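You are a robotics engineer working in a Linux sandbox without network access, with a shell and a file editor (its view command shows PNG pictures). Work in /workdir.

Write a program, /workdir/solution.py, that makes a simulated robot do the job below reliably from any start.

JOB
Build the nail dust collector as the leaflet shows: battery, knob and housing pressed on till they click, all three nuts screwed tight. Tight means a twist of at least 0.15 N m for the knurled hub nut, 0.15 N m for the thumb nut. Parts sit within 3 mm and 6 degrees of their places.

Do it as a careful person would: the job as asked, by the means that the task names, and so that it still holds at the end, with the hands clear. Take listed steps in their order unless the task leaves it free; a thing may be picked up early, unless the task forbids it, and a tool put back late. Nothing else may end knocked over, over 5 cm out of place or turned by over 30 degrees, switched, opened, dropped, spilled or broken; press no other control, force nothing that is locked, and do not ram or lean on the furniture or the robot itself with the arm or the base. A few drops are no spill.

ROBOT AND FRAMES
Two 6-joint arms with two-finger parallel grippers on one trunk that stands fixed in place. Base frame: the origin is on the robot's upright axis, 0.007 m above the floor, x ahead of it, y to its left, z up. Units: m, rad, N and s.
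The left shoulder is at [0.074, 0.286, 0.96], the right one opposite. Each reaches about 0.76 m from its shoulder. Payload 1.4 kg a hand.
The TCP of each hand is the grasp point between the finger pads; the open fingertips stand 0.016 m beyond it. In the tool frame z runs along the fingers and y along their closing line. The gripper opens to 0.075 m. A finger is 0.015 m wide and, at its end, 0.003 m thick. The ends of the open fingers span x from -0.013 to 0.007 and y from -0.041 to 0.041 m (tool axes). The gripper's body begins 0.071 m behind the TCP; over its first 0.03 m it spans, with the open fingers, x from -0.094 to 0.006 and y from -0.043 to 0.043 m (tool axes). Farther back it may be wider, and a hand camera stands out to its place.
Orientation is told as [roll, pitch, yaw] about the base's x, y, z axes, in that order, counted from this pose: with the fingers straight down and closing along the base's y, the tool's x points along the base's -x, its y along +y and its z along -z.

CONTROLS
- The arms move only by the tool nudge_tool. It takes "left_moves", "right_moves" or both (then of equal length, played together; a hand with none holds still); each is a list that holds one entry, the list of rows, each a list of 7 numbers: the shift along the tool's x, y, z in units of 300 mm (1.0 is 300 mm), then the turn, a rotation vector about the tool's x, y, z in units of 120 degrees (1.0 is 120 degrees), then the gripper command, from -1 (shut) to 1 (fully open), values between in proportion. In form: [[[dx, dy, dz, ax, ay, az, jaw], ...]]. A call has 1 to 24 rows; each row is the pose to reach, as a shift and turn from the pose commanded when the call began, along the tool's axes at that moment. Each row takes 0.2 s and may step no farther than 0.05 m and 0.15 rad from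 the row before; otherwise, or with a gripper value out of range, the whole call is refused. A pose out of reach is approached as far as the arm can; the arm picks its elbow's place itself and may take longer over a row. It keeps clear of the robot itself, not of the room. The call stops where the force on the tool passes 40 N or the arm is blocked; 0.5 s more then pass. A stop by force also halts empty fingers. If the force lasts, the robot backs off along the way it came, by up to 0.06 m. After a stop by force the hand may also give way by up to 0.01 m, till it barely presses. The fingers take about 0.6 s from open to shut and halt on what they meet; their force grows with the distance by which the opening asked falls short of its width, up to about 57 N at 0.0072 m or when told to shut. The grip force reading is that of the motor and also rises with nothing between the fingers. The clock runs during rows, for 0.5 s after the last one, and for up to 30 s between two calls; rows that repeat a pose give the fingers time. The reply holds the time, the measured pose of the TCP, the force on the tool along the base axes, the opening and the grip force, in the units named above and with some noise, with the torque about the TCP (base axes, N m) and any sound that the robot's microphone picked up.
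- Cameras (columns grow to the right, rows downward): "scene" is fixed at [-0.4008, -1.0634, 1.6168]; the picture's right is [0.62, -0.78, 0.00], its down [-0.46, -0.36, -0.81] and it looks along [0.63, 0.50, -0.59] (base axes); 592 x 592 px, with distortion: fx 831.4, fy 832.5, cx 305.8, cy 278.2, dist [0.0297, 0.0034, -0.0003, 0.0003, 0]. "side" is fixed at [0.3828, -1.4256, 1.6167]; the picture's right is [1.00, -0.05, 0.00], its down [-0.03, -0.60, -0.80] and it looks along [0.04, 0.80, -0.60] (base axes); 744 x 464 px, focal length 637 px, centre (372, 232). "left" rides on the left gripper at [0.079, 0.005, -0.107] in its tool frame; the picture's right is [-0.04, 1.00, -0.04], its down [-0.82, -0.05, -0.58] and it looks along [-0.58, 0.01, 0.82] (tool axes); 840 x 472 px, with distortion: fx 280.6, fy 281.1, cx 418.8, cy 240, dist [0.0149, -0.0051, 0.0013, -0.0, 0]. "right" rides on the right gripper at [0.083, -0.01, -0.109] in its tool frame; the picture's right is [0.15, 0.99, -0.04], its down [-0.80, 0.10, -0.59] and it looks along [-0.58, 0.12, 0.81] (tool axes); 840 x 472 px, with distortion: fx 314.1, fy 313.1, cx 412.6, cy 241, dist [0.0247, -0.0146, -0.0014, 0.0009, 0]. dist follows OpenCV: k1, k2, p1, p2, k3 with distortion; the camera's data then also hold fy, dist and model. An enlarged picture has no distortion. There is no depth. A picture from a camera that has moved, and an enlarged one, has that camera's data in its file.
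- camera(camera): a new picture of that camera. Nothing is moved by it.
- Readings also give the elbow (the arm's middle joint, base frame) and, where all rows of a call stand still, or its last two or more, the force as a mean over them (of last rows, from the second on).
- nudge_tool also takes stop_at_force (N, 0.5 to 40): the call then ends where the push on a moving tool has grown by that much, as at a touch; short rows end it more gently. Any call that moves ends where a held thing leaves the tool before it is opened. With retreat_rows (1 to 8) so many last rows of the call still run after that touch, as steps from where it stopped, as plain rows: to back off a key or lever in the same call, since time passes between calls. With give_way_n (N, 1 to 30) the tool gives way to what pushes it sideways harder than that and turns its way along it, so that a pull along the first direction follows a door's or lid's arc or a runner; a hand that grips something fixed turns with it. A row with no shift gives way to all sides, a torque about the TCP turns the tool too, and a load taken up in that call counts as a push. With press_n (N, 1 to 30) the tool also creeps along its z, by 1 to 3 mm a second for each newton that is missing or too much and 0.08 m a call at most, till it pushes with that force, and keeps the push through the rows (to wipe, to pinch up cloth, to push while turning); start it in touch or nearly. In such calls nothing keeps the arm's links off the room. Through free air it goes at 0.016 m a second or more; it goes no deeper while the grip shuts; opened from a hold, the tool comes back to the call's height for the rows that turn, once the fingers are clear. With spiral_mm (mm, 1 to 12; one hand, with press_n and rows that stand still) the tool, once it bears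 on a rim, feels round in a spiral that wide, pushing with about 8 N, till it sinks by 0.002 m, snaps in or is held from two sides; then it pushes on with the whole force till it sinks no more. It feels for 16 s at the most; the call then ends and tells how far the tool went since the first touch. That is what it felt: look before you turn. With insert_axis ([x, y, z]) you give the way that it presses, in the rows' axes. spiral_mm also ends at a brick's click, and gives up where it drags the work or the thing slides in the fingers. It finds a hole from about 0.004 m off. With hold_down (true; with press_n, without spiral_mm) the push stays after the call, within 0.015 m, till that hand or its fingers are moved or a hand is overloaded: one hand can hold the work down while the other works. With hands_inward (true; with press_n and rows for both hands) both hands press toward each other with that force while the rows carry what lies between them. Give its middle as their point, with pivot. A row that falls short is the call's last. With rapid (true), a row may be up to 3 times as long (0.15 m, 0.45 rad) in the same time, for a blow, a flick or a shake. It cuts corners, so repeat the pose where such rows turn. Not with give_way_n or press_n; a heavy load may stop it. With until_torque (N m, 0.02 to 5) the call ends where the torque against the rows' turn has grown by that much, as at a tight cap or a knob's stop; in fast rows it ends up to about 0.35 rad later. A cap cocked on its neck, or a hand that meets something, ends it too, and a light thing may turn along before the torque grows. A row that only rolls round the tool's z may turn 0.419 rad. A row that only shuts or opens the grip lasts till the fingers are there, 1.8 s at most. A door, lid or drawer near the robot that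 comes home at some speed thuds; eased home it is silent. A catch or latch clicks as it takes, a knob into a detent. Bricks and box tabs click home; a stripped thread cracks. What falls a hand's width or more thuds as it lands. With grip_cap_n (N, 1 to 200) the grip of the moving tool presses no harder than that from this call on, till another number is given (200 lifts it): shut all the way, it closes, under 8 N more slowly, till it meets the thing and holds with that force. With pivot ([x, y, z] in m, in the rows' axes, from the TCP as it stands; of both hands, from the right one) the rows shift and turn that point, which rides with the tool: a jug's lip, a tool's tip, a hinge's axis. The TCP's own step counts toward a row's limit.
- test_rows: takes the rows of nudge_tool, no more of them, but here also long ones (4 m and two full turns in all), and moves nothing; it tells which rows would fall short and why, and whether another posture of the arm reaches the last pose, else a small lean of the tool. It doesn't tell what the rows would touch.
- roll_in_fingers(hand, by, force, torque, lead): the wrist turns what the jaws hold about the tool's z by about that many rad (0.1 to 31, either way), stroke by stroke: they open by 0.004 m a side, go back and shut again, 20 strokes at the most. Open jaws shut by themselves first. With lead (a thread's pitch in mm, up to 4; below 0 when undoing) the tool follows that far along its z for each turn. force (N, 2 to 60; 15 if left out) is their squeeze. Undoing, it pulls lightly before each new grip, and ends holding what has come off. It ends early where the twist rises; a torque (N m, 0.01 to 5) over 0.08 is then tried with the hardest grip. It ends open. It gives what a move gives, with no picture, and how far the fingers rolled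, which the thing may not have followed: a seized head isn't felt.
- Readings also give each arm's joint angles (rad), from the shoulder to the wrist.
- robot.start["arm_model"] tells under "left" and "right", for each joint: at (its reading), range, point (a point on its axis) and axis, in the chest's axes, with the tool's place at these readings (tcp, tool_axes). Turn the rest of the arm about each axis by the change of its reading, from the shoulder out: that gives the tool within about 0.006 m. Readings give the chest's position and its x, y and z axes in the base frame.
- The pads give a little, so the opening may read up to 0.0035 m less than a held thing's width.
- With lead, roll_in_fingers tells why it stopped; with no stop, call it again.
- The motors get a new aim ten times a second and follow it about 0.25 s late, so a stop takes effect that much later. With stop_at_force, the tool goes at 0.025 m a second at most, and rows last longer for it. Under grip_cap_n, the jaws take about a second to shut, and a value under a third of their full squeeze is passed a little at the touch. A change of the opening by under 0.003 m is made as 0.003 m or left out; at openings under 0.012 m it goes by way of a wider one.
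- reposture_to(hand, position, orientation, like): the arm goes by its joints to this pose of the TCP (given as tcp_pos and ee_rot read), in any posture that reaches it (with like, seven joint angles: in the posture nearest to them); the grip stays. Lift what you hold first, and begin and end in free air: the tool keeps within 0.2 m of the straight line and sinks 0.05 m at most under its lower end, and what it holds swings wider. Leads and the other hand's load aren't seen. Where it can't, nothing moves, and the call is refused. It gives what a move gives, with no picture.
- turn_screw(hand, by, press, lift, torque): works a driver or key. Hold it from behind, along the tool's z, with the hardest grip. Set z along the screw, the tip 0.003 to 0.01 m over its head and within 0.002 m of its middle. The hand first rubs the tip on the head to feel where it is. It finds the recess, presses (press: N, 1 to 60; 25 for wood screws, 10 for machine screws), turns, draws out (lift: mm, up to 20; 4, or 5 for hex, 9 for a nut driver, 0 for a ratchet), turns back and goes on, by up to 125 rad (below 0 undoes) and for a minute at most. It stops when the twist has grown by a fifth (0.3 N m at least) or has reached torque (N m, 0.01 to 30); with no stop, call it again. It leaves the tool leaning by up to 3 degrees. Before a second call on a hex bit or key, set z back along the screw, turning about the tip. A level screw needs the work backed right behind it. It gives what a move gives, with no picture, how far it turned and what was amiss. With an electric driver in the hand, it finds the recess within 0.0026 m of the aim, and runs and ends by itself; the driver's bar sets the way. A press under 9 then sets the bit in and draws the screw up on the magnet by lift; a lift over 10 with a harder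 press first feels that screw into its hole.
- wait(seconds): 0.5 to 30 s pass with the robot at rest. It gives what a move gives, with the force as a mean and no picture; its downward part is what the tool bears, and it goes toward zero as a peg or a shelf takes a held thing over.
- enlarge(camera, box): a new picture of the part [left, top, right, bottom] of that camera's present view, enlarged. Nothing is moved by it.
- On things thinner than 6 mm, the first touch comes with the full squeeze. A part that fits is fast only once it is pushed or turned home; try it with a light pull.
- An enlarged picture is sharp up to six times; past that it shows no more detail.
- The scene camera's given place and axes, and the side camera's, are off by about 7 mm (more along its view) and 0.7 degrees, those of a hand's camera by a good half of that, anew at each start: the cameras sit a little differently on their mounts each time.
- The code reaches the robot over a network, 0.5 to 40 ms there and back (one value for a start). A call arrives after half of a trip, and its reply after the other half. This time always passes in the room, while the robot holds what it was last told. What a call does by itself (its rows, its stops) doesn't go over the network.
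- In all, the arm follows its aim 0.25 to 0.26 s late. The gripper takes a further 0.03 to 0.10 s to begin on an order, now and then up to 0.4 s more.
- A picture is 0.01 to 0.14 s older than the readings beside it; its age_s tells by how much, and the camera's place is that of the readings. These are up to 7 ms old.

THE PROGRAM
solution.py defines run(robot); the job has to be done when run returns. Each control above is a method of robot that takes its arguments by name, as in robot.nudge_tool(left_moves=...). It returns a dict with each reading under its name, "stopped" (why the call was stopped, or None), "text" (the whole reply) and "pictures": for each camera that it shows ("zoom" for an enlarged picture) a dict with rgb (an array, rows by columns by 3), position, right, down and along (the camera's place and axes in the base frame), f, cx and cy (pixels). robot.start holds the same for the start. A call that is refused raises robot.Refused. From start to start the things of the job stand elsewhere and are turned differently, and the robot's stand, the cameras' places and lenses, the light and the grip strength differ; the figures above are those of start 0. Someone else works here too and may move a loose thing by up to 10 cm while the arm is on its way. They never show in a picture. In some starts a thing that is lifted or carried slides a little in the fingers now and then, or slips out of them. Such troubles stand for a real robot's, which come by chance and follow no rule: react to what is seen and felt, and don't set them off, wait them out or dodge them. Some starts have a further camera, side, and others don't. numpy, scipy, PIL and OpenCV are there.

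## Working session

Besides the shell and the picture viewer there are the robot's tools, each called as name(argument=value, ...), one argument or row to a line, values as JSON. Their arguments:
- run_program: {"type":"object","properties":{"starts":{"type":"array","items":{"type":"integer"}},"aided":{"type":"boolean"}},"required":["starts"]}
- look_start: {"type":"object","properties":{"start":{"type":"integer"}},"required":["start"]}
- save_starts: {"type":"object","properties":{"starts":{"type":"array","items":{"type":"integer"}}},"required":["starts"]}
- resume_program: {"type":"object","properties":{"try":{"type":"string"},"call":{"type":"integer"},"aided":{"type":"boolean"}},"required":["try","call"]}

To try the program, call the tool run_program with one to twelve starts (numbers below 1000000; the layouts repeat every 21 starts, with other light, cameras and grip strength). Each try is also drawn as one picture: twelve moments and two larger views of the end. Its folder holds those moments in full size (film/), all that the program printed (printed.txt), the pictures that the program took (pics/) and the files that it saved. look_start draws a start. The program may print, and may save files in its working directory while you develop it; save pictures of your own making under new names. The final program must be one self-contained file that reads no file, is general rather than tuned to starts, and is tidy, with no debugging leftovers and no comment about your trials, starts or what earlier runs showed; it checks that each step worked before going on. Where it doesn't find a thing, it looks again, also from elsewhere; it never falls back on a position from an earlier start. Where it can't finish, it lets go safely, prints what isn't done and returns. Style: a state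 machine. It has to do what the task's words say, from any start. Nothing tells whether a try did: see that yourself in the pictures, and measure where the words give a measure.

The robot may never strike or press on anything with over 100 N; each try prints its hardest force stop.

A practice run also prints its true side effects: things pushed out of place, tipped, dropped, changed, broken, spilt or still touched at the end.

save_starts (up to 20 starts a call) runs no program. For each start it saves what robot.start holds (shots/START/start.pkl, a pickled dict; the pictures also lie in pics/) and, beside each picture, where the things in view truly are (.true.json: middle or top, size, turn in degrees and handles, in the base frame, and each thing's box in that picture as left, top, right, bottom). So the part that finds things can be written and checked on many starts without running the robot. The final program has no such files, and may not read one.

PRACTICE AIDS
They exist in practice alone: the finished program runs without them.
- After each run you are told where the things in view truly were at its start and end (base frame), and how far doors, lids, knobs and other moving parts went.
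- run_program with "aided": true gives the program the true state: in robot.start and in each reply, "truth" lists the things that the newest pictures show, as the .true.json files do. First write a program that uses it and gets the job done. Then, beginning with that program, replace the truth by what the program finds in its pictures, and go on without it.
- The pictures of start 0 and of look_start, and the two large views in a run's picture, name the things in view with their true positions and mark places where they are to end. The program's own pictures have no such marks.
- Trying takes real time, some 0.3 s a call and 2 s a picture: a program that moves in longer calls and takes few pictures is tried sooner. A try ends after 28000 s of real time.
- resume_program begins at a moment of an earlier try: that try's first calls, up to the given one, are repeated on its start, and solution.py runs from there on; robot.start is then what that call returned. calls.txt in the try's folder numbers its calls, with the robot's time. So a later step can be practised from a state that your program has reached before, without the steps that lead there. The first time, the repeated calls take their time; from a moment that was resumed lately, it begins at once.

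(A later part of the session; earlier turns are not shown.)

run_program(
  starts=[231,252,273,294,234,236,237,238,241,243,246,247],
  aided=true,
)

```text
start 231: the program ran to its end; ended at 1588 s after 1209 calls; force stops 0; side effects: none; picture: runs/026_start231/film.png
truly, at the start (base frame, m): collector chassis middle [0.565, -0.288, 0.754], turned -107.0 degrees; fan damper middle [0.756, -0.055, 0.739], turned -82.0 degrees; fan damper middle [0.556, 0.006, 0.746], turned -6.0 degrees; fan damper middle [0.554, 0.148, 0.739], turned -147.0 degrees; fan damper middle [0.421, -0.034, 0.739], turned -46.0 degrees; fan motor middle [0.448, -0.166, 0.76], turned 7.0 degrees; impeller middle [0.632, -0.132, 0.749], turned 14.0 degrees; pleated filter middle [0.545, -0.539, 0.753], turned 84.0 degrees; top grille middle [0.481, -0.704, 0.749], turned 137.0 degrees; battery pack middle [0.378, -0.294, 0.75], turned 25.0 degrees; speed knob middle [0.327, -0.73, 0.741], turned 180.0 degrees; knurled hub nut middle [0.431, -0.337, 0.739], turned -26.0 degrees; fan housing middle [0.661, 0.008, 0.784], turned 86.0 degrees; thumb nut middle [0.334, -0.645, 0.747], turned -168.0 degrees; thumb nut middle [0.35, -0.396, 0.739], turned 42.0 degrees; fan board middle [0.592, -0.03, 0.737], turned -106.0 degrees
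truly, at the end (base frame, m): collector chassis middle [0.472, -0.275, 0.754], turned -89.0 degrees; fan damper middle [0.511, -0.287, 0.75], turned -126.0 degrees; fan damper middle [0.509, -0.209, 0.75], turned -1.0 degrees; fan damper middle [0.433, -0.288, 0.75], turned -124.0 degrees; fan damper middle [0.433, -0.21, 0.75], turned -54.0 degrees; fan motor middle [0.471, -0.248, 0.778], turned 1.0 degrees; impeller middle [0.471, -0.249, 0.781], turned 15.0 degrees; pleated filter middle [0.471, -0.249, 0.818], turned 91.0 degrees; top grille middle [0.471, -0.248, 0.825], turned 91.0 degrees; battery pack middle [0.497, -0.341, 0.772], turned 90.0 degrees; speed knob middle [0.438, -0.341, 0.774], turned 150.0 degrees; knurled hub nut middle [0.471, -0.248, 0.796], turned 171.0 degrees; fan housing middle [0.472, -0.248, 0.788], turned 91.0 degrees; thumb nut middle [0.54, -0.247, 0.826], turned 96.0 degrees; thumb nut middle [0.403, -0.25, 0.826], turned -117.0 degrees; filter board middle [0.474, -0.575, 0.737], turned -110.0 degrees
The dust collector is built.

start 252: the program ran to its end; ended at 786 s after 621 calls; force stops 0; side effects: none; picture: runs/026_start252/film.png
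truly, at the start (base frame, m): collector chassis middle [0.565, -0.288, 0.754], turned -107.0 degrees; fan damper middle [0.756, -0.055, 0.739], turned -82.0 degrees; fan damper middle [0.556, 0.006, 0.746], turned -6.0 degrees; fan damper middle [0.554, 0.148, 0.739], turned -147.0 degrees; fan damper middle [0.421, -0.034, 0.739], turned -46.0 degrees; fan motor middle [0.448, -0.166, 0.76], turned 7.0 degrees; impeller middle [0.632, -0.132, 0.749], turned 14.0 degrees; pleated filter middle [0.545, -0.539, 0.753], turned 84.0 degrees; top grille middle [0.481, -0.704, 0.749], turned 137.0 degrees; battery pack middle [0.378, -0.294, 0.75], turned 25.0 degrees; speed knob middle [0.327, -0.73, 0.741], turned 180.0 degrees; knurled hub nut middle [0.431, -0.337, 0.739], turned -26.0 degrees; fan housing middle [0.661, 0.008, 0.784], turned 86.0 degrees; thumb nut middle [0.334, -0.645, 0.747], turned -168.0 degrees; thumb nut middle [0.35, -0.396, 0.739], turned 42.0 degrees; fan board middle [0.592, -0.03, 0.737], turned -106.0 degrees
truly, at the end (base frame, m): collector chassis middle [0.483, -0.298, 0.754], turned -97.0 degrees; fan damper middle [0.52, -0.314, 0.75], turned -86.0 degrees; fan damper middle [0.53, -0.238, 0.75], turned -7.0 degrees; fan damper middle [0.444, -0.304, 0.75], turned -149.0 degrees; fan damper middle [0.453, -0.227, 0.75], turned -58.0 degrees; fan motor middle [0.487, -0.271, 0.778], turned -98.0 degrees; impeller middle [0.487, -0.271, 0.781], turned 49.0 degrees; pleated filter middle [0.545, -0.539, 0.753], turned 84.0 degrees; top grille middle [0.481, -0.704, 0.749], turned 137.0 degrees; battery pack middle [0.5, -0.366, 0.772], turned 83.0 degrees; speed knob middle [0.441, -0.358, 0.774], turned 149.0 degrees; knurled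 hub nut middle [0.466, -0.31, 0.755], turned -151.0 degrees; fan housing middle [0.564, 0.031, 0.784], turned 74.0 degrees; thumb nut middle [0.334, -0.645, 0.747], turned -168.0 degrees; thumb nut middle [0.35, -0.396, 0.739], turned 42.0 degrees
CARRY: the right arm was stopped: stopped in row 18 (right hand): the held thing left the tool; the commanded pose is now the measured one
CARRY: the right arm was stopped: stopped in row 9 (right hand): the held thing left the tool; the commanded pose is now the measured one
APPROACH: no way to go on with this part
CHOOSE: no hub nut is in sight and in reach
CHOOSE: no hub nut is in sight and in reach
CHOOSE: no hub nut is in sight and in reach
Not done: hub nut screwed tight; housing put in place; grille used crosswise to press the housing home; filter put in place; grille put in place; thumb nut screwed tight; thumb nut screwed tight.

start 273: the program ran to its end; ended at 1487 s after 1126 calls; force stops 0; side effects: none; picture: runs/026_start273/film.png
truly, at the start (base frame, m): collector chassis middle [0.565, -0.288, 0.754], turned -107.0 degrees; fan damper middle [0.756, -0.055, 0.739], turned -82.0 degrees; fan damper middle [0.556, 0.006, 0.746], turned -6.0 degrees; fan damper middle [0.554, 0.148, 0.739], turned -147.0 degrees; fan damper middle [0.421, -0.034, 0.739], turned -46.0 degrees; fan motor middle [0.448, -0.166, 0.76], turned 7.0 degrees; impeller middle [0.632, -0.132, 0.749], turned 14.0 degrees; pleated filter middle [0.545, -0.539, 0.753], turned 84.0 degrees; top grille middle [0.481, -0.704, 0.749], turned 137.0 degrees; battery pack middle [0.378, -0.294, 0.75], turned 25.0 degrees; speed knob middle [0.327, -0.73, 0.741], turned 180.0 degrees; knurled hub nut middle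 [0.431, -0.337, 0.739], turned -26.0 degrees; fan housing middle [0.661, 0.008, 0.784], turned 86.0 degrees; thumb nut middle [0.334, -0.645, 0.747], turned -168.0 degrees; thumb nut middle [0.35, -0.396, 0.739], turned 42.0 degrees; filter board middle [0.474, -0.575, 0.737], turned -110.0 degrees
truly, at the end (base frame, m): collector chassis middle [0.472, -0.303, 0.754], turned -110.0 degrees; fan damper middle [0.505, -0.327, 0.75], turned -105.0 degrees; fan damper middle [0.531, -0.254, 0.75], turned -35.0 degrees; fan damper middle [0.432, -0.301, 0.75], turned -160.0 degrees; fan damper middle [0.458, -0.228, 0.75], turned -60.0 degrees; fan motor middle [0.481, -0.278, 0.778], turned -110.0 degrees; impeller middle [0.481, -0.278, 0.781], turned 18.0 degrees; pleated filter middle [0.481, -0.278, 0.818], turned 71.0 degrees; top grille middle [0.482, -0.278, 0.825], turned 70.0 degrees; battery pack middle [0.474, -0.373, 0.773], turned 70.0 degrees; speed knob middle [0.417, -0.353, 0.774], turned -125.0 degrees; knurled hub nut middle [0.481, -0.278, 0.796], turned -177.0 degrees; fan housing middle [0.481, -0.278, 0.788], turned 71.0 degrees; thumb nut middle [0.546, -0.3, 0.826], turned 43.0 degrees; thumb nut middle [0.417, -0.255, 0.826], turned -87.0 degrees
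GRASP: the fingers missed the filter
The dust collector is built.

start 294: the program ran to its end; ended at 1585 s after 1237 calls; force stops 0; side effects: none; picture: runs/026_start294/film.png
truly, at the start (base frame, m): collector chassis middle [0.565, -0.288, 0.754], turned -107.0 degrees; fan damper middle [0.756, -0.055, 0.739], turned -82.0 degrees; fan damper middle [0.556, 0.006, 0.746], turned -6.0 degrees; fan damper middle [0.554, 0.148, 0.739], turned -147.0 degrees; fan damper middle [0.421, -0.034, 0.739], turned -46.0 degrees; fan motor middle [0.448, -0.166, 0.76], turned 7.0 degrees; impeller middle [0.632, -0.132, 0.749], turned 14.0 degrees; pleated filter middle [0.545, -0.539, 0.753], turned 84.0 degrees; top grille middle [0.481, -0.704, 0.749], turned 137.0 degrees; battery pack middle [0.378, -0.294, 0.75], turned 25.0 degrees; speed knob middle [0.327, -0.73, 0.741], turned 180.0 degrees; knurled hub nut middle [0.431, -0.337, 0.739], turned -26.0 degrees; fan housing middle [0.661, 0.008, 0.784], turned 86.0 degrees; thumb nut middle [0.334, -0.645, 0.747], turned -168.0 degrees; thumb nut middle [0.35, -0.396, 0.739], turned 42.0 degrees; fan board middle [0.592, -0.03, 0.737], turned -106.0 degrees
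truly, at the end (base frame, m): collector chassis middle [0.472, -0.303, 0.754], turned -109.0 degrees; fan damper middle [0.505, -0.326, 0.75], turned -106.0 degrees; fan damper middle [0.53, -0.253, 0.75], turned -41.0 degrees; fan damper middle [0.432, -0.301, 0.75], turned -164.0 degrees; fan damper middle [0.457, -0.228, 0.75], turned -50.0 degrees; fan motor middle [0.481, -0.277, 0.778], turned -108.0 degrees; impeller middle [0.481, -0.277, 0.781], turned 26.0 degrees; pleated filter middle [0.481, -0.277, 0.818], turned 71.0 degrees; top grille middle [0.482, -0.277, 0.825], turned 71.0 degrees; battery pack middle [0.474, -0.373, 0.773], turned 71.0 degrees; speed knob middle [0.418, -0.354, 0.774], turned -138.0 degrees; knurled hub nut middle [0.481, -0.277, 0.796], turned 177.0 degrees; fan housing middle [0.481, -0.277, 0.788], turned 71.0 degrees; thumb nut middle [0.546, -0.299, 0.826], turned 56.0 degrees; thumb nut middle [0.416, -0.255, 0.826], turned -91.0 degrees
CARRY: the right arm was stopped: stopped in row 8 (right hand): the held thing left the tool; the commanded pose is now the measured one
RELEASE: the chassis is not where it was expected
The dust collector is built.

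start 234: the program ran to its end; ended at 1478 s after 1071 calls; force stops 0; side effects: none; picture: runs/026_start234/film.png
truly, at the start (base frame, m): collector chassis middle [0.487, -0.101, 0.761], turned -106.0 degrees; fan damper middle [0.406, 0.32, 0.754], turned 113.0 degrees; fan damper middle [0.646, 0.112, 0.746], turned 78.0 degrees; fan damper middle [0.426, 0.407, 0.745], turned -28.0 degrees; fan damper middle [0.365, 0.334, 0.754], turned -177.0 degrees; fan motor middle [0.379, 0.145, 0.771], turned 79.0 degrees; impeller middle [0.502, 0.082, 0.757], turned -161.0 degrees; pleated filter middle [0.326, -0.073, 0.752], turned -102.0 degrees; top grille middle [0.461, -0.5, 0.757], turned -65.0 degrees; battery pack middle [0.214, -0.383, 0.763], turned 168.0 degrees; speed knob middle [0.338, -0.35, 0.756], turned 81.0 degrees; knurled hub nut middle [0.387, -0.29, 0.754], turned -177.0 degrees; fan housing middle [0.579, 0.219, 0.791], turned 32.0 degrees; thumb nut middle [0.281, -0.55, 0.746], turned -38.0 degrees; thumb nut middle [0.373, -0.238, 0.755], turned -83.0 degrees; fan board middle [0.491, 0.177, 0.744], turned -100.0 degrees
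truly, at the end (base frame, m): collector chassis middle [0.488, -0.102, 0.761], turned -107.0 degrees; fan damper middle [0.471, -0.029, 0.757], turned 79.0 degrees; fan damper middle [0.521, -0.124, 0.757], turned 125.0 degrees; fan damper middle [0.448, -0.102, 0.757], turned -69.0 degrees; fan damper middle [0.543, -0.051, 0.757], turned 171.0 degrees; fan motor middle [0.496, -0.077, 0.784], turned 74.0 degrees; impeller middle [0.496, -0.077, 0.787], turned 176.0 degrees; pleated filter middle [0.495, -0.076, 0.824], turned -107.0 degrees; top grille middle [0.495, -0.077, 0.83], turned -107.0 degrees; battery pack middle [0.492, -0.171, 0.779], turned 73.0 degrees; speed knob middle [0.436, -0.153, 0.78], turned 124.0 degrees; knurled hub nut middle [0.496, -0.077, 0.802], turned -109.0 degrees; fan housing middle [0.496, -0.076, 0.794], turned 73.0 degrees; thumb nut middle [0.56, -0.096, 0.832], turned 98.0 degrees; thumb nut middle [0.431, -0.057, 0.832], turned 30.0 degrees; filter board middle [0.383, -0.36, 0.744], turned -101.0 degrees
GRASP: the fingers missed the battery
INSERT: the damper could not be lined up
CARRY: the right arm was stopped: stopped in row 7 (right hand): the held thing left the tool; the commanded pose is now the measured one
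CARRY: the right arm has no clear path
CARRY: the right arm was stopped: stopped in row 4 (right hand): the held thing left the tool; the commanded pose is now the measured one
The dust collector is built.

start 236: the program ran to its end; ended at 1323 s after 1006 calls; force stops 0; side effects: none; picture: runs/026_start236/film.png
truly, at the start (base frame, m): collector chassis middle [0.502, -0.073, 0.767], turned -97.0 degrees; fan damper middle [0.324, 0.218, 0.752], turned 134.0 degrees; fan damper middle [0.537, 0.378, 0.752], turned 109.0 degrees; fan damper middle [0.377, 0.271, 0.76], turned 11.0 degrees; fan damper middle [0.401, -0.021, 0.752], turned 4.0 degrees; fan motor middle [0.39, 0.077, 0.777], turned -138.0 degrees; impeller middle [0.594, 0.112, 0.764], turned -43.0 degrees; pleated filter middle [0.564, -0.301, 0.767], turned 149.0 degrees; top grille middle [0.557, -0.461, 0.764], turned 44.0 degrees; battery pack middle [0.347, -0.451, 0.771], turned -127.0 degrees; speed knob middle [0.338, -0.392, 0.763], turned -123.0 degrees; knurled hub nut middle [0.625, -0.071, 0.752], turned -79.0 degrees; fan housing middle [0.536, 0.255, 0.798], turned -172.0 degrees; thumb nut middle [0.282, -0.526, 0.753], turned 160.0 degrees; thumb nut middle [0.423, -0.55, 0.753], turned -107.0 degrees; fan board middle [0.5, 0.204, 0.751], turned -96.0 degrees
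truly, at the end (base frame, m): collector chassis middle [0.503, -0.072, 0.767], turned -98.0 degrees; fan damper middle [0.55, -0.013, 0.763], turned 90.0 degrees; fan damper middle [0.54, -0.089, 0.763], turned -45.0 degrees; fan damper middle [0.463, -0.079, 0.763], turned -15.0 degrees; fan damper middle [0.473, -0.003, 0.763], turned 20.0 degrees; fan motor middle [0.506, -0.046, 0.791], turned -97.0 degrees; impeller middle [0.506, -0.046, 0.794], turned -113.0 degrees; pleated filter middle [0.506, -0.046, 0.831], turned 83.0 degrees; top grille middle [0.507, -0.046, 0.837], turned 83.0 degrees; battery pack middle [0.519, -0.14, 0.785], turned -98.0 degrees; speed knob middle [0.46, -0.132, 0.787], turned 169.0 degrees; knurled hub nut middle [0.506, -0.046, 0.809], turned 155.0 degrees; fan housing middle [0.506, -0.046, 0.801], turned 83.0 degrees; thumb nut middle [0.439, -0.037, 0.839], turned 134.0 degrees; thumb nut middle [0.574, -0.055, 0.839], turned 160.0 degrees; filter board middle [0.467, -0.345, 0.751], turned -108.0 degrees
CARRY: the right arm was stopped: stopped in row 5 (right hand): the held thing left the tool; the commanded pose is now the measured one
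The dust collector is built.

start 237: the program ran to its end; ended at 1314 s after 1022 calls; force stops 0; side effects: none; picture: runs/026_start237/film.png
truly, at the start (base frame, m): collector chassis middle [0.532, -0.125, 0.77], turned -98.0 degrees; fan damper middle [0.38, 0.163, 0.755], turned 85.0 degrees; fan damper middle [0.384, -0.053, 0.755], turned -6.0 degrees; fan damper middle [0.374, 0.051, 0.755], turned -103.0 degrees; fan damper middle [0.521, 0.157, 0.762], turned 175.0 degrees; fan motor middle [0.525, 0.05, 0.779], turned -22.0 degrees; impeller middle [0.639, 0.056, 0.766], turned -129.0 degrees; pleated filter middle [0.59, -0.342, 0.769], turned 145.0 degrees; top grille middle [0.534, -0.486, 0.766], turned 111.0 degrees; battery pack middle [0.373, -0.342, 0.773], turned 171.0 degrees; speed knob middle [0.401, -0.121, 0.757], turned -21.0 degrees; knurled hub nut middle [0.405, -0.585, 0.755], turned 179.0 degrees; fan housing middle [0.684, 0.187, 0.799], turned -161.0 degrees; thumb nut middle [0.455, -0.37, 0.763], turned -72.0 degrees; thumb nut middle [0.428, -0.204, 0.756], turned -178.0 degrees; filter board middle [0.512, -0.393, 0.753], turned -94.0 degrees
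truly, at the end (base frame, m): collector chassis middle [0.524, -0.114, 0.77], turned -106.0 degrees; fan damper middle [0.557, -0.135, 0.766], turned -15.0 degrees; fan damper middle [0.506, -0.043, 0.766], turned 7.0 degrees; fan damper middle [0.577, -0.063, 0.766], turned -99.0 degrees; fan motor middle [0.531, -0.089, 0.793], turned -16.0 degrees; impeller middle [0.531, -0.089, 0.796], turned 178.0 degrees; pleated filter middle [0.532, -0.09, 0.832], turned -106.0 degrees; top grille middle [0.531, -0.088, 0.838], turned 74.0 degrees; battery pack middle [0.53, -0.181, 0.787], turned 74.0 degrees; speed knob middle [0.474, -0.166, 0.789], turned -9.0 degrees; knurled hub nut middle [0.531, -0.089, 0.81], turned -172.0 degrees; fan housing middle [0.531, -0.089, 0.803], turned 74.0 degrees; thumb nut middle [0.468, -0.07, 0.84], turned -85.0 degrees; thumb nut middle [0.595, -0.107, 0.84], turned 144.0 degrees; filter board middle [0.512, -0.393, 0.753], turned -94.0 degrees; fan board middle [0.563, 0.141, 0.753], turned -98.0 degrees
APPROACH: the thumb nut is not where it was expected
The dust collector is built.

start 238: the program ran to its end; ended at 1681 s after 1293 calls; force stops 0; side effects: none; picture: runs/026_start238/film.png
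truly, at the start (base frame, m): collector chassis middle [0.562, -0.171, 0.757], turned -90.0 degrees; fan damper middle [0.355, -0.058, 0.742], turned -118.0 degrees; fan damper middle [0.357, 0.195, 0.742], turned 32.0 degrees; fan damper middle [0.379, 0.244, 0.75], turned -15.0 degrees; fan damper middle [0.351, -0.154, 0.742], turned -34.0 degrees; fan motor middle [0.457, 0.031, 0.767], turned 51.0 degrees; impeller middle [0.592, 0.026, 0.753], turned -120.0 degrees; pleated filter middle [0.601, -0.382, 0.757], turned 78.0 degrees; top grille middle [0.561, -0.567, 0.753], turned 80.0 degrees; battery pack middle [0.411, -0.061, 0.757], turned -112.0 degrees; speed knob middle [0.393, -0.245, 0.744], turned 106.0 degrees; knurled hub nut middle [0.449, -0.168, 0.742], turned 60.0 degrees; fan housing middle [0.555, 0.186, 0.787], turned -29.0 degrees; thumb nut middle [0.408, -0.453, 0.751], turned 34.0 degrees; thumb nut middle [0.526, -0.352, 0.751], turned 8.0 degrees; filter board middle [0.517, -0.468, 0.741], turned -96.0 degrees
truly, at the end (base frame, m): collector chassis middle [0.491, -0.176, 0.757], turned -91.0 degrees; fan damper middle [0.528, -0.114, 0.753], turned -153.0 degrees; fan damper middle [0.454, -0.187, 0.753], turned 141.0 degrees; fan damper middle [0.528, -0.188, 0.753], turned -82.0 degrees; fan damper middle [0.455, -0.113, 0.753], turned -2.0 degrees; fan motor middle [0.491, -0.151, 0.78], turned 0.0 degrees; impeller middle [0.492, -0.151, 0.783], turned -151.0 degrees; pleated filter middle [0.491, -0.151, 0.819], turned 89.0 degrees; top grille middle [0.491, -0.151, 0.825], turned 89.0 degrees; battery pack middle [0.514, -0.24, 0.774], turned 89.0 degrees; speed knob middle [0.457, -0.239, 0.776], turned 101.0 degrees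; knurled hub nut middle [0.491, -0.151, 0.797], turned -23.0 degrees; fan housing middle [0.491, -0.15, 0.79], turned -91.0 degrees; thumb nut middle [0.557, -0.151, 0.826], turned -4.0 degrees; thumb nut middle [0.425, -0.15, 0.826], turned -27.0 degrees; filter board middle [0.517, -0.468, 0.741], turned -96.0 degrees
GRASP: the hand did not get to the damper
GRASP: the hand did not get to the damper
The dust collector is built.

start 241: the program ran to its end; ended at 1587 s after 1171 calls; force stops 0; side effects: none; picture: runs/026_start241/film.png
truly, at the start (base frame, m): collector chassis middle [0.561, -0.099, 0.769], turned -79.0 degrees; fan damper middle [0.35, 0.127, 0.761], turned 117.0 degrees; fan damper middle [0.317, 0.209, 0.761], turned 166.0 degrees; fan damper middle [0.393, 0.234, 0.761], turned -152.0 degrees; fan damper middle [0.453, 0.054, 0.761], turned -109.0 degrees; fan motor middle [0.431, -0.123, 0.77], turned 92.0 degrees; impeller middle [0.497, 0.108, 0.764], turned -131.0 degrees; pleated filter middle [0.572, -0.3, 0.768], turned 41.0 degrees; top grille middle [0.681, -0.494, 0.763], turned -7.0 degrees; battery pack middle [0.429, -0.287, 0.772], turned 20.0 degrees; speed knob middle [0.734, -0.324, 0.756], turned 129.0 degrees; knurled hub nut middle [0.451, -0.603, 0.754], turned -62.0 degrees; fan housing middle [0.506, 0.247, 0.798], turned 88.0 degrees; thumb nut middle [0.544, -0.516, 0.759], turned -85.0 degrees; thumb nut middle [0.491, -0.462, 0.762], turned -76.0 degrees; fan board middle [0.464, 0.163, 0.752], turned -75.0 degrees
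truly, at the end (base frame, m): collector chassis middle [0.457, -0.122, 0.769], turned -79.0 degrees; fan damper middle [0.482, -0.051, 0.765], turned 82.0 degrees; fan damper middle [0.422, -0.14, 0.765], turned 150.0 degrees; fan damper middle [0.497, -0.126, 0.765], turned 123.0 degrees; fan damper middle [0.408, -0.066, 0.765], turned -148.0 degrees; fan motor middle [0.452, -0.096, 0.792], turned 101.0 degrees; impeller middle [0.453, -0.096, 0.795], turned -169.0 degrees; pleated filter middle [0.453, -0.096, 0.832], turned 100.0 degrees; top grille middle [0.453, -0.096, 0.838], turned 100.0 degrees; battery pack middle [0.493, -0.181, 0.786], turned 100.0 degrees; speed knob middle [0.435, -0.192, 0.788], turned -156.0 degrees; knurled hub nut middle [0.452, -0.096, 0.81], turned -110.0 degrees; fan housing middle [0.452, -0.096, 0.802], turned 100.0 degrees; thumb nut middle [0.386, -0.108, 0.84], turned -112.0 degrees; thumb nut middle [0.518, -0.084, 0.84], turned -151.0 degrees; fan board middle [0.464, 0.163, 0.752], turned -75.0 degrees
CARRY: the right arm was stopped: stopped in row 6 (right hand): the held thing left the tool; the commanded pose is now the measured one
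The dust collector is built.

start 243: the program ran to its end; ended at 1310 s after 972 calls; force stops 0; side effects: none; picture: runs/026_start243/film.png
truly, at the start (base frame, m): collector chassis middle [0.506, -0.332, 0.764], turned -105.0 degrees; fan damper middle [0.578, 0.182, 0.748], turned 89.0 degrees; fan damper middle [0.38, -0.126, 0.756], turned 159.0 degrees; fan damper middle [0.505, 0.16, 0.748], turned 68.0 degrees; fan damper middle [0.635, -0.277, 0.748], turned 76.0 degrees; fan motor middle [0.48, -0.114, 0.774], turned -68.0 degrees; impeller middle [0.347, -0.322, 0.751], turned 152.0 degrees; pleated filter middle [0.485, -0.526, 0.763], turned -118.0 degrees; top grille middle [0.476, -0.698, 0.759], turned -53.0 degrees; battery pack middle [0.338, -0.439, 0.767], turned 86.0 degrees; speed knob middle [0.281, -0.753, 0.75], turned 86.0 degrees; knurled hub nut middle [0.302, -0.471, 0.756], turned -58.0 degrees; fan housing middle [0.561, 0.004, 0.795], turned -126.0 degrees; thumb nut middle [0.266, -0.406, 0.749], turned 59.0 degrees; thumb nut middle [0.225, -0.736, 0.749], turned -97.0 degrees; fan board middle [0.522, -0.048, 0.746], turned -103.0 degrees
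truly, at the end (base frame, m): collector chassis middle [0.507, -0.332, 0.764], turned -105.0 degrees; fan damper middle [0.563, -0.278, 0.759], turned 146.0 degrees; fan motor middle [0.514, -0.305, 0.788], turned -15.0 degrees; impeller middle [0.514, -0.306, 0.791], turned 149.0 degrees; pleated filter middle [0.515, -0.306, 0.829], turned -104.0 degrees; top grille middle [0.513, -0.305, 0.836], turned 76.0 degrees; battery pack middle [0.514, -0.404, 0.782], turned -105.0 degrees; speed knob middle [0.455, -0.388, 0.784], turned 120.0 degrees; knurled hub nut middle [0.514, -0.305, 0.806], turned 64.0 degrees; fan housing middle [0.514, -0.305, 0.799], turned -104.0 degrees; thumb nut middle [0.446, -0.288, 0.838], turned -147.0 degrees; thumb nut middle [0.582, -0.322, 0.838], turned 163.0 degrees; filter board middle [0.397, -0.586, 0.746], turned -108.0 degrees
APPROACH: the damper is not where it was expected
The dust collector is built.

start 246: the program ran to its end; ended at 1282 s after 994 calls; force stops 0; side effects: none; picture: runs/026_start246/film.png
truly, at the start (base frame, m): collector chassis middle [0.5, 0.011, 0.755], turned -85.0 degrees; fan damper middle [0.268, 0.322, 0.74], turned -145.0 degrees; fan damper middle [0.293, 0.259, 0.74], turned 142.0 degrees; fan damper middle [0.37, 0.279, 0.747], turned 82.0 degrees; fan damper middle [0.335, -0.076, 0.74], turned 82.0 degrees; fan motor middle [0.333, 0.158, 0.765], turned 108.0 degrees; impeller middle [0.519, 0.174, 0.751], turned -44.0 degrees; pleated filter middle [0.521, -0.176, 0.754], turned 35.0 degrees; top grille middle [0.583, -0.322, 0.751], turned -163.0 degrees; battery pack middle [0.379, -0.02, 0.751], turned -165.0 degrees; speed knob middle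 [0.338, -0.251, 0.742], turned -120.0 degrees; knurled hub nut middle [0.362, -0.45, 0.74], turned 9.0 degrees; fan housing middle [0.509, 0.329, 0.785], turned -77.0 degrees; thumb nut middle [0.379, -0.321, 0.748], turned -85.0 degrees; thumb nut middle [0.332, -0.204, 0.74], turned 41.0 degrees; fan board middle [0.45, 0.275, 0.738], turned -90.0 degrees
truly, at the end (base frame, m): collector chassis middle [0.495, 0.015, 0.755], turned -81.0 degrees; fan damper middle [0.535, 0.009, 0.751], turned -103.0 degrees; fan damper middle [0.459, -0.003, 0.751], turned 89.0 degrees; fan damper middle [0.523, 0.086, 0.751], turned 71.0 degrees; fan damper middle [0.447, 0.074, 0.751], turned 91.0 degrees; fan motor middle [0.491, 0.041, 0.779], turned 100.0 degrees; impeller middle [0.491, 0.041, 0.783], turned -52.0 degrees; pleated filter middle [0.49, 0.041, 0.82], turned 99.0 degrees; top grille middle [0.49, 0.041, 0.826], turned -81.0 degrees; battery pack middle [0.53, -0.046, 0.774], turned 99.0 degrees; speed knob middle [0.471, -0.056, 0.775], turned -80.0 degrees; knurled hub nut middle [0.491, 0.041, 0.797], turned 20.0 degrees; fan housing middle [0.491, 0.042, 0.79], turned -81.0 degrees; thumb nut middle [0.423, 0.031, 0.828], turned -86.0 degrees; thumb nut middle [0.559, 0.053, 0.828], turned -8.0 degrees; fan board middle [0.45, 0.275, 0.738], turned -90.0 degrees
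SET_DOWN: the battery has turned between the fingers
GRASP: the hand did not get to the damper
GRASP: the hand did not get to the damper
The dust collector is built.

start 247: the program ran to its end; ended at 1418 s after 1038 calls; force stops 0; side effects: none; picture: runs/026_start247/film.png
truly, at the start (base frame, m): collector chassis middle [0.495, -0.274, 0.76], turned -93.0 degrees; fan damper middle [0.585, -0.06, 0.751], turned 137.0 degrees; fan damper middle [0.436, 0.129, 0.751], turned -133.0 degrees; fan damper middle [0.551, 0.2, 0.743], turned -61.0 degrees; fan damper middle [0.623, -0.252, 0.743], turned -112.0 degrees; fan motor middle [0.348, -0.293, 0.761], turned -6.0 degrees; impeller middle [0.369, -0.147, 0.747], turned -97.0 degrees; pleated filter middle [0.486, -0.479, 0.759], turned 96.0 degrees; top grille middle [0.491, -0.643, 0.755], turned -12.0 degrees; battery pack middle [0.396, -0.458, 0.763], turned 155.0 degrees; speed knob middle [0.596, -0.529, 0.746], turned -9.0 degrees; knurled hub nut middle [0.27, -0.67, 0.744], turned 34.0 degrees; fan housing middle [0.627, 0.037, 0.79], turned -128.0 degrees; thumb nut middle [0.273, -0.516, 0.744], turned 28.0 degrees; thumb nut middle [0.38, -0.585, 0.752], turned 145.0 degrees; filter board middle [0.428, -0.559, 0.742], turned -90.0 degrees
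truly, at the end (base frame, m): collector chassis middle [0.496, -0.274, 0.76], turned -94.0 degrees; fan damper middle [0.54, -0.209, 0.755], turned 103.0 degrees; fan damper middle [0.456, -0.283, 0.755], turned -147.0 degrees; fan damper middle [0.535, -0.288, 0.755], turned -132.0 degrees; fan damper middle [0.461, -0.204, 0.755], turned -88.0 degrees; fan motor middle [0.499, -0.247, 0.784], turned -4.0 degrees; impeller middle [0.499, -0.247, 0.787], turned -110.0 degrees; pleated filter middle [0.499, -0.247, 0.825], turned 86.0 degrees; top grille middle [0.498, -0.245, 0.832], turned 86.0 degrees; battery pack middle [0.517, -0.342, 0.777], turned 86.0 degrees; speed knob middle [0.456, -0.338, 0.78], turned 16.0 degrees; knurled hub nut middle [0.499, -0.247, 0.802], turned 144.0 degrees; fan housing middle [0.498, -0.246, 0.794], turned -94.0 degrees; thumb nut middle [0.428, -0.242, 0.833], turned 70.0 degrees; thumb nut middle [0.568, -0.251, 0.833], turned -129.0 degrees; filter board middle [0.428, -0.559, 0.742], turned -90.0 degrees
RELEASE: the chassis is not where it was expected
The dust collector is built.
```

```bash
cd /workdir && ./sm 026 6 | cut -c1-330; grep -n "STATE\|CALL\|SETBACK" runs/026_start252/my.txt | tail -32 | cut -c1-200
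```

```text
026_start231 L0 [1209 p385 1588s] END 15 15  0.971 cpu 155 real 3028 motR~ nutR~ chaR~ knoR batR~ batR damR damL~ damR damL~ damR impR~ houR~ houR~ damR~ damR motR impR nutR houL~ houR griR griR~ filR griR nutR nutR
026_start234 L3 [1071 p357 1478s] END 15 15  0.948 cpu 193 real 2780 knoR batR~ ! batR~ batR~ batR damL damL damL ! damL houL~ damL~ damR~ damR motR impR nutR~ nutR houR griR griR~ filR ! filR ! filR griR nutR ! nutR nutR
   [123 p70 137s] grasp the fingers missed the battery
   [297 p134 332s] insert the damper could not be lined up
   [708 p263 889s] carry the right arm was stopped: stopped in row 7 (right hand): the held thing left the tool; the commanded pose is now the me
   [729 p274 939s] carry the right arm has no clear path
   [787 p297 996s] carry the right arm was stopped: stopped in row 4 (right hand): the held thing left the tool; the commanded pose is now the me
026_start236 L5 [1006 p343 1323s] END 15 15  0.958 cpu 144 real 2822 knoR batR~ batR damR damR damL damL~ damR motR impL nutR~ nutR houL griR griR~ filR ! filR griR nutR nutR
   [627 p233 745s] carry the right arm was stopped: stopped in row 5 (right hand): the held thing left the tool; the commanded pose is now the me
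026_start237 L6 [1022 p349 1314s] END 15 15  0.933 cpu 140 real 2516 knoR batR~ batR damR damL~ damR damL~ damR damR motR impL~ impR nutR houL~ houR griR griR~ filR griR nutR ! nutR
   [882 p311 1088s] approach the thumb nut is not where it was expected
026_start238 L7 [1293 p429 1681s] END 15 15  0.929 cpu 175 real 3281 batR~ nutR~ chaR~ knoR batR damR damR ! ! damL~ damL~ damL~ damR damL~ damR motR impL~ impR nutR houL~ houR griR griR~ filR griR nutR nutR
   [274 p123 259s] grasp the hand did not get to the damper
   [294 p128 292s] grasp the hand did not get to the damper
026_start241 L10 [1171 p360 1587s] END 15 15  0.948 cpu 139 real 3015 motR~ ! motR~ chaR~ filR~ knoR~ knoR batR~ batR damL damR damL~ damR damL~ damR motR impL nutR filR~ houL griR~ griR griR~ filR griR nutR nutR~ nutR
   [50 p37 49s] carry the right arm was stopped: stopped in row 6 (right hand): the held thing left the tool; the commanded pose is now the measu
026_start243 L12 [972 p323 1310s] END 15 15  0.988 cpu 125 real 2593 knoR batR~ batR damR damR damL~ ! damR damL~ damR motR impR nutR houR griR griR~ filR griR nutR nutR~ nutR
   [237 p110 254s] approach the damper is not where it was expected
026_start246 L15 [994 p347 1282s] END 15 15  0.970 cpu 132 real 2644 knoR batL~ ! batL~ batR damL damL ! ! damL damL motL impL nutR houL griR griR~ filR griL nutL nutR
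   [98 p61 96s] set_down the battery has turned between the fingers
   [221 p107 231s] grasp the hand did not get to the damper
   [234 p111 252s] grasp the hand did not get to the damper
026_start247 L16 [1038 p335 1418s] END 15 15  0.986 cpu 155 real 2847 knoR batR~ batR damR damR damL~ damR damL~ damR motR impR nutR houL~ houR griR griR~ filR griR ! nutR nutR
   [712 p270 856s] release the chassis is not where it was expected
026_start252 L0 [621 p241 786s] END 8 15  0.969 cpu 190 real 1185 motR~ nutR~ chaR~ knoR batR~ ! batR~ batR~ batR damR damR~ damR damL~ damR impR~ houR~ houR~ damR~ damR motR impR nutR ! ! ! ! !
   [168 p79 173s] carry the right arm was stopped: stopped in row 18 (right hand): the held thing left the tool; the commanded pose is now the me
   [594 p233 663s] carry the right arm was stopped: stopped in row 9 (right hand): the held thing left the tool; the commanded pose is now the me
   [607 p241 675s] approach no way to go on with this part
   [611 p241 684s] choose no hub nut is in sight and in reach
   [615 p241 718s] choose no hub nut is in sight and in reach
   [619 p241 752s] choose no hub nut is in sight and in reach
026_start273 L0 [1126 p360 1487s] END 15 15  0.969 cpu 144 real 2952 motR~ batR~ nutR~ chaR~ knoR batR damR damL~ damR damL~ damR impR~ houR~ houR~ damR~ damR motR impR nutR houR griR griR~ ! filR griR nutR nutR
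   [735 p263 891s] grasp the fingers missed the filter
026_start294 L0 [1237 p419 1585s] END 15 15  0.972 cpu 186 real 3047 motR~ batR~ nutR~ chaR~ knoR batR damR damL~ damR damL~ damR impR~ houR~ houR~ damR~ damR motR impR nutR houR ! houR griR griR~ filR griR ! nutR nutR
   [691 p248 841s] carry the right arm was stopped: stopped in row 8 (right hand): the held thing left the tool; the commanded pose is now the me
   [908 p346 1044s] release the chassis is not where it was expected
828:[528 p204 601s] STATE insert motor
854:[539 p210 609s] STATE release motor
861:[543 p211 614s] STATE check motor
862:[543 p211 614s] STATE choose impeller scale 0.968 cpu 89 real 941
863:[543 p211 614s] STATE approach impeller impeller right cost 0.4 seat r 0.50 tilt 7 w 31
868:[547 p213 618s] STATE grasp impeller
875:[553 p215 624s] STATE carry impeller impeller right cost 0.2 seat r 0.50 tilt 8 w 29
877:[554 p215 627s] STATE insert impeller
942:[579 p228 647s] STATE release impeller
950:[583 p229 650s] STATE check impeller
951:[583 p229 650s] STATE choose hub nut scale 0.968 cpu 95 real 1011
952:[583 p229 650s] STATE approach hub nut hub nut right cost 0.1 seat r 0.43 tilt 7 w 21
957:[587 p231 655s] STATE grasp hub nut
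964:[593 p233 661s] STATE carry hub nut hub nut right cost 0.8 seat r 0.43 tilt 6 w 19
966:[594 p233 663s]    CALL nudge_tool | stopped in row 9 (right hand): the held thing left the tool; the commanded pose is now the measured one {}
967:[594 p233 663s] SETBACK carry the right arm was stopped: stopped in row 9 (right hand): the held thing left the tool; the commanded pose is now the measured one
968:[594 p233 663s] STATE recover hub nut
973:[598 p233 669s] STATE search hub nut
975:[603 p238 669s] STATE choose hub nut scale 0.969 cpu 98 real 1039
976:[603 p238 669s] STATE approach hub nut hub nut right cost 5.0 [ 460. -465.] r 0.44 tilt 5 w 21
981:[607 p241 675s] SETBACK approach no way to go on with this part
982:[607 p241 675s] STATE recover hub nut
987:[611 p241 684s] STATE choose hub nut scale 0.969 cpu 101 real 1052
988:[611 p241 684s] SETBACK choose no hub nut is in sight and in reach
989:[611 p241 684s] STATE recover hub nut
994:[615 p241 718s] STATE choose hub nut scale 0.969 cpu 130 real 1103
995:[615 p241 718s] SETBACK choose no hub nut is in sight and in reach
996:[615 p241 718s] STATE recover hub nut
1001:[619 p241 752s] STATE choose hub nut scale 0.969 cpu 160 real 1153
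1002:[619 p241 752s] SETBACK choose no hub nut is in sight and in reach
1003:[619 p241 752s] STATE give_up hub nut
1004:[619 p241 752s] STATE finish hub nut scale 0.969 cpu 190 real 1185
```

View /workdir/runs/026_start252/film.png

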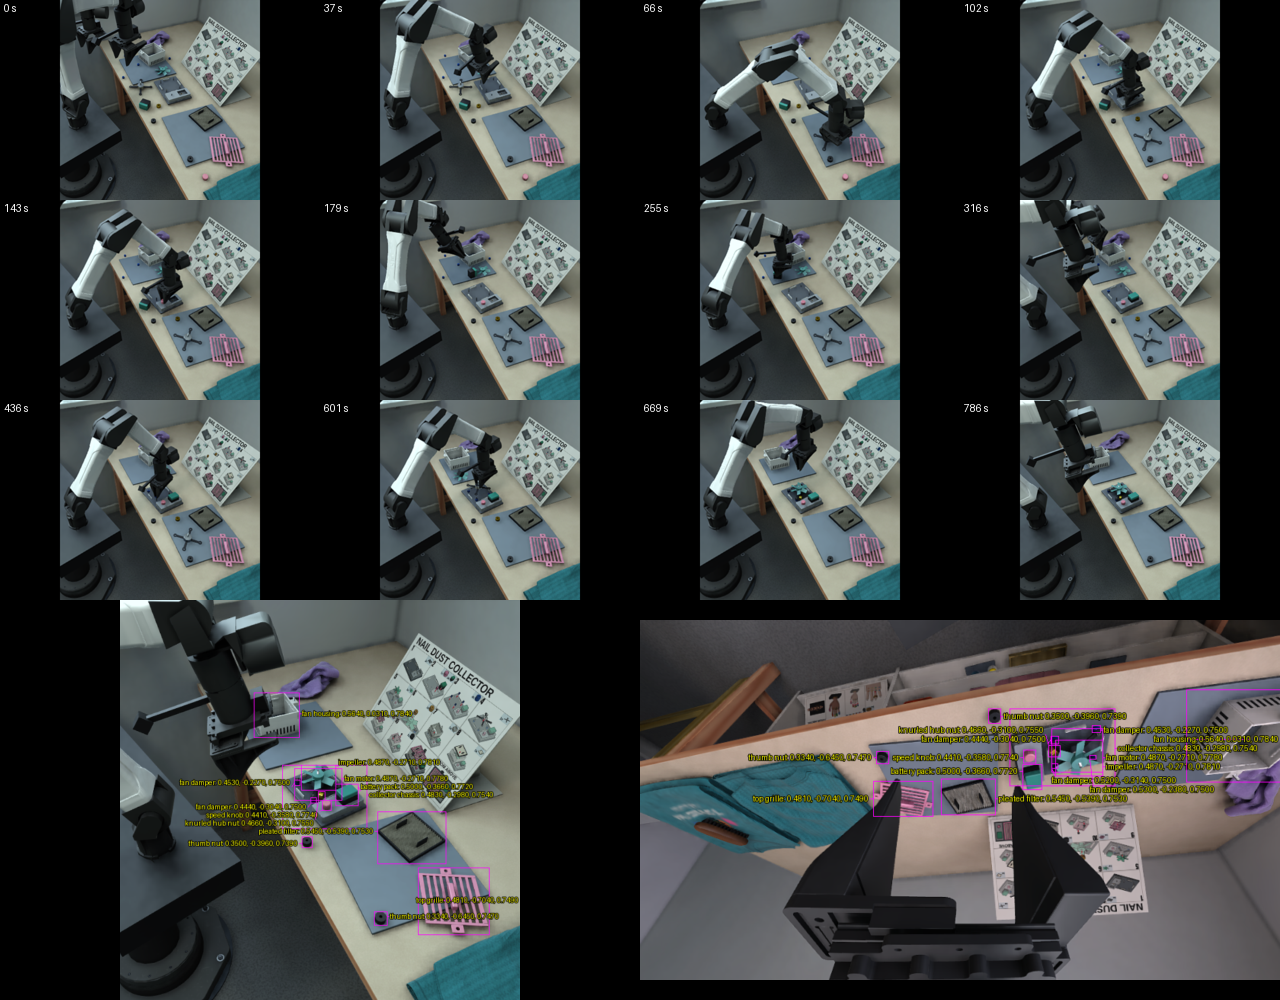

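```bash
cd /workdir && sed -n 964,982p runs/026_start252/my.txt | cut -c1-220; python tools/show.py 026_start252 2 840 238 239 240 241; cat src/22_hand.py src/45_motion.py
```

```text
[593 p233 661s] STATE carry hub nut hub nut right cost 0.8 seat r 0.43 tilt 6 w 19
[594 p233 663s]      mv r 9 F [-0.8, -0.3, 0.4] M [-0.02, 0.02, -0.02] w 0.0 43.9 z 0.839
[594 p233 663s]    CALL nudge_tool | stopped in row 9 (right hand): the held thing left the tool; the commanded pose is now the measured one {}
[594 p233 663s] SETBACK carry the right arm was stopped: stopped in row 9 (right hand): the held thing left the tool; the commanded pose is now the measured one
[594 p233 663s] STATE recover hub nut
[595 p233 665s]      mv r 0 F [-0.4, -0.1, -0.5] M [0.0, -0.02, 0.0] w 0.0 43.6 z 0.839
[596 p233 666s]      mv r 2 F [0.3, -0.1, 0.0] M [-0.03, -0.01, -0.02] w 0.0 43.5 z 0.839
[597 p233 667s]      mv r 3 F [2.2, 0.6, 0.0] M [0.02, 0.0, -0.04] w 10.1 0.1 z 0.8383
[598 p233 669s]      mv r 9 F [4.1, -0.1, 0.1] M [-0.03, -0.01, 0.01] w 10.1 0.1 z 0.9083
[598 p233 669s] STATE search hub nut
[603 p238 669s]     exam side hub nut ok 0.63 sh 0.81 [ 480.4 -302.3  742.2] err [ 33.6 -29.2  27.8] tilt 45/90
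[603 p238 669s] STATE choose hub nut scale 0.969 cpu 98 real 1039
[603 p238 669s] STATE approach hub nut hub nut right cost 5.0 [ 460. -465.] r 0.44 tilt 5 w 21
[604 p238 675s]      mv r 12 F [-2.3, 0.4, -0.2] M [0.02, 0.0, 0.03] w 37.0 0.0 z 0.8782
[605 p239 675s]     exam right hub nut NO 0.11 sh 1.00 [ 499.6 -339.2  782.8] 
[606 p240 675s]     sight r hub nut NO 0.07 sh 0.93 su 0 [0. 0. 0. 0. 0. 0.] err [ 33.6 -29.2  27.8] tilt 45/90
[607 p241 675s]     exam right hub nut ok 0.65 sh 0.65 [ 499.6 -339.2  782.8] err [15.7 -1.1 -5.3] tilt 90/90
[607 p241 675s] SETBACK approach no way to go on with this part
[607 p241 675s] STATE recover hub nut


# ---------------------------------------------------------------- the hand, in mm in the tool frame

# Sections of a finger: z, front x, back x, and its inner and outer face counted from the opening.
FINGER = [(16.2, 6.3, -2.6, 0.6, 1.9), (14.7, 7.0, -5.5, 0.0, 2.8), (-10.5, 6.5, -27.7, 0.6, 7.6),
          (-16.5, 6.9, -33.0, 1.1, 9.5), (-47.2, 6.9, -66.0, 3.5, 22.4), (-53.6, 8.3, -87.7, 2.7, 23.7)]
PINCH = np.array([0.0, 0.0, 10 * MM])
FULL_OPENING = 0.075


@functools.lru_cache(maxsize=None)
def hand_shape(opening, body=True, tips=True, fine=False):
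    s = Shape(1.0, creases=False)
    for k in (-1, 1):
        rings = [[(x, k * (opening / 2 + y), z) for x, y in ((f, i), (f, o), (b, i + 0.6 * (o - i)), (b, i))]
                 for z, f, b, i, o in FINGER[0 if tips else 3:]]
        for j, (low, high) in enumerate(zip(rings[1:], rings)):
            s.spacing = (1.2 if j else 0.25) if fine else 12
            s.prism(low, high, BLACK, edges="z" if j else "zt")
    if body:
        s.spacing = 30
        s.box((-94, 8), (-62, 62), (-101, -60), BLACK)
        s.box((-78, -10), (-34, 34), (-200, -101), BLACK)
        s.box((-10, 80), (-8, 8), (-125, -100), BLACK, edges="x")
        s.box((-16, 16), (-20, 20), (-16, 16), BLACK, place=pose((81, 0, -108), rot_y(-35 * DEG)))
    return s.done()


# ---------------------------------------------------------------- moving an arm

class Setback(Exception):
    """A step did not go as planned."""


class Arm(Posed):
    """An arm's readings and commands. T is where its tool is believed to be in truth."""
    OFFSET = np.array([20, 20, 20, 25, 25, 50]) * 1e-3
    SLACK = np.array([2.5, 1.2, 1.5, 4, 4, 6]) * 1e-3
    SAG = np.array([3, 4, 12]) * 1e-3
    SLACK_TRAVEL = np.array([0.01, 0.1, 0.1, 0.05, 0.02, 0.02])

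    def __init__(self, robot, belief, side):
        self.robot, self.belief, self.side = robot, belief, side
        self.sign = 1 if side == "right" else -1
        chest, model = np.array(robot.start["chest position"]), robot.start["arm_model"][side]
        self.base = chest + (0.06, -0.3 * self.sign, 0.0)
        self.faults = np.zeros(15)
        self.states = belief.enlist(self, np.concatenate([self.OFFSET, self.SLACK, self.SAG]))
        self.q, self.force, self.opening, self.load, self.clicked = None, np.zeros(3), FULL_OPENING, None, False
        self.read(robot.start)
        U, _, V = np.linalg.svd(np.array(model["tool_axes"]).T)
        self.note(pose(chest + model["tcp"], U @ V))
        self.aim = self.reading
        self.camera = Camera(belief, side, robot.start["pictures"][side], self)

    def read(self, reply):
        roll, pitch, yaw = reply[self.side + "_ee_rot"]
        self.note(pose(reply[self.side + "_tcp_pos"], rot_z(yaw) @ rot_y(pitch) @ rot_x(roll) @ rot_y(math.pi)))
        self.width, self.squeeze = reply[self.side + "_gripper_width"], reply[self.side + "_grip_force"]
        self.grips = self.width > 0.4 * MM and self.squeeze > 0.6
        heard = str(reply.get("heard"))
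        self.clicked = (self.clicked or "snap" in heard or "click" in heard) and "pop" not in heard
        before, self.force = self.force, np.array(reply[self.side + "_contact_force"])
        self.doubt(max(0.0, norm(self.force - before) - 3) / 4)

    def doubt(self, times):
        """The joints may have given way by so many times their slack."""
        slack = self.states[6:12]
        self.belief.P[slack, slack] += (times * self.SLACK) ** 2

    def note(self, reading):
        """Takes a new reading of the tool's pose. What was known of the joints' slack fades as they move."""
        q = inverse(self.base, reading)
        if self.q is not None:
            moved = np.abs(q - self.q)
            kept = np.exp(-(moved + 0.1 * moved.max()) / self.SLACK_TRAVEL)
            slack, P = self.states[6:12], self.belief.P
            self.faults[6:12] *= kept
            P[slack] *= kept[:, None]
            P[:, slack] *= kept
            P[slack, slack] += (1 - kept ** 2) * self.SLACK ** 2
        self.reading, self.q = reading, q
        self.effect = self.fault_effect(q)
        self.correct(0.0)

    def fault_effect(self, q):
        """How offsets, slack and sag under the arm's own weight add to the joint angles."""
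        _, points, axes = forward(self.base, q)
        middles = [(points[1] + points[2]) / 2, (points[2] + points[3]) / 2, points[4] + 0.04 * axes[5]]
        weights = [-14.4 * UP, -9.6 * UP, -14.4 * UP]
        effect = np.hstack([np.eye(6), np.eye(6), np.zeros((6, 3))])
        for i in range(3):
            effect[i + 1, 12 + i] = np.cross(middles[i:] - points[i + 1], weights[i:]).sum(0) @ axes[1]
        return effect

    def correct(self, change):
        self.faults += change
        self.true_q = self.q + self.effect @ self.faults
        self.T = forward(self.base, self.true_q)[0]

    def jacobian(self):
        T, points, axes = forward(self.base, self.true_q)
        J = np.zeros((6, Belief.SIZE))
        J[:, self.states] = np.vstack([np.cross(axes, T[:3, 3] - points).T, axes.T]) @ self.effect
        return J

    def within_reach(self, T):
        q = inverse(self.base, T)
        bent = q + max(0.0, JOINT_LOW[2] - q[2]) * np.array([0, -0.49, 1, -0.51, 0, 0])
        return T if leeway(q) > 0 else forward(self.base, np.clip(bent, JOINT_LOW, JOINT_HIGH))[0]

    def aims_for(self, postures):
        """The commands that lead the arm, which is now in free air, through these true joint angles."""
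        lag = inverse(self.base, self.aim) - self.q
        return [forward(self.base, q + lag - self.fault_effect(q) @ self.faults)[0] for q in postures]

    def play(self, aims, opening=None, pace=0.045, **options):
        """Commands these poses one after the other, by pace (m) a row. Tells why it was stopped, if it was."""
        self.opening = self.opening if opening is None else min(opening, FULL_OPENING)
        aims = dense([self.aim] + [self.within_reach(aim) for aim in aims], pace)
        for first in range(0, len(aims), 18):
            steps = [inv(self.aim) @ aim for aim in aims[first:first + 18]]
            rows = [[*(S[:3, 3] / 0.3), *(rot_log(S[:3, :3]) / (120 * DEG)), 2 * self.opening / FULL_OPENING - 1]
                    for S in steps]
            reply = self.robot.nudge_tool(**{self.side + "_moves": [np.array(rows).tolist()]}, **options)
            self.read(reply)
            self.aim = self.reading if reply["stopped"] else aims[first + len(steps) - 1]
            if reply["stopped"]:
                return reply["stopped"]
        return None

    def move(self, aims, opening=None, pace=0.045):
        """The robot may take a light grip for a lost one. While the fingers still feel the thing, the move goes on."""
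        for _ in range(4):
            stopped = self.play(aims, opening, pace)
            if not (stopped and "left the tool" in stopped and self.opening and self.grips):
                break
            aims = aims[np.argmin([norm(gap(aim, self.reading)[:3]) for aim in aims]):]
        if stopped:
            raise Setback(f"the {self.side} arm was stopped: {stopped}")

    def rise(self, dz, pace=0.015):
        self.move([raised(self.aim, dz)], pace=pace)

    def relax(self, dz=0.0):
        """Ends whatever push the tool gives, and rises by so much."""
        self.move([raised(self.reading, dz)] * 2, pace=0.006)

    def go(self, T, gain=1.0, pace=0.01):
        """Moves the tool straight towards a true pose, and lets it come to rest."""
        self.move([nudged(self.aim, gap(T, self.T) * gain)] * 3, pace=pace)

    def jaws(self, opening):
        if self.play([self.aim] * (3 if opening else 1), opening):
            self.play([self.aim] * 2, opening)

    def pinch(self, opening):
        """Closes the fingers lightly on a soft thing, at about this opening. They may overshoot, and then need time or a new run-up."""
        for attempt in range(8):
            if attempt:
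                self.jaws(opening + (6 + attempt) * MM)
            for _ in range(5):
                before = self.width
                if not self.play([self.aim] * 10, opening) and abs(self.width - before) < 0.15 * MM:
                    break
            if -0.3 * MM < self.width - opening < 0.9 * MM:
                if self.squeeze > 1.7:
                    return
                opening -= 0.15 * MM


def dense(poses, pace=0.045):
    """The poses after the first, with as many between them as the rows' limits need."""
    rows = []
    for A, B in zip(poses, poses[1:]):
        d = gap(B, A)
        count = int(max(norm(d[:3]) / pace, norm(d[3:]) / 0.145)) + 1
        rows += [nudged(A, d * (k + 1) / count) for k in range(count)]
    return rows
```

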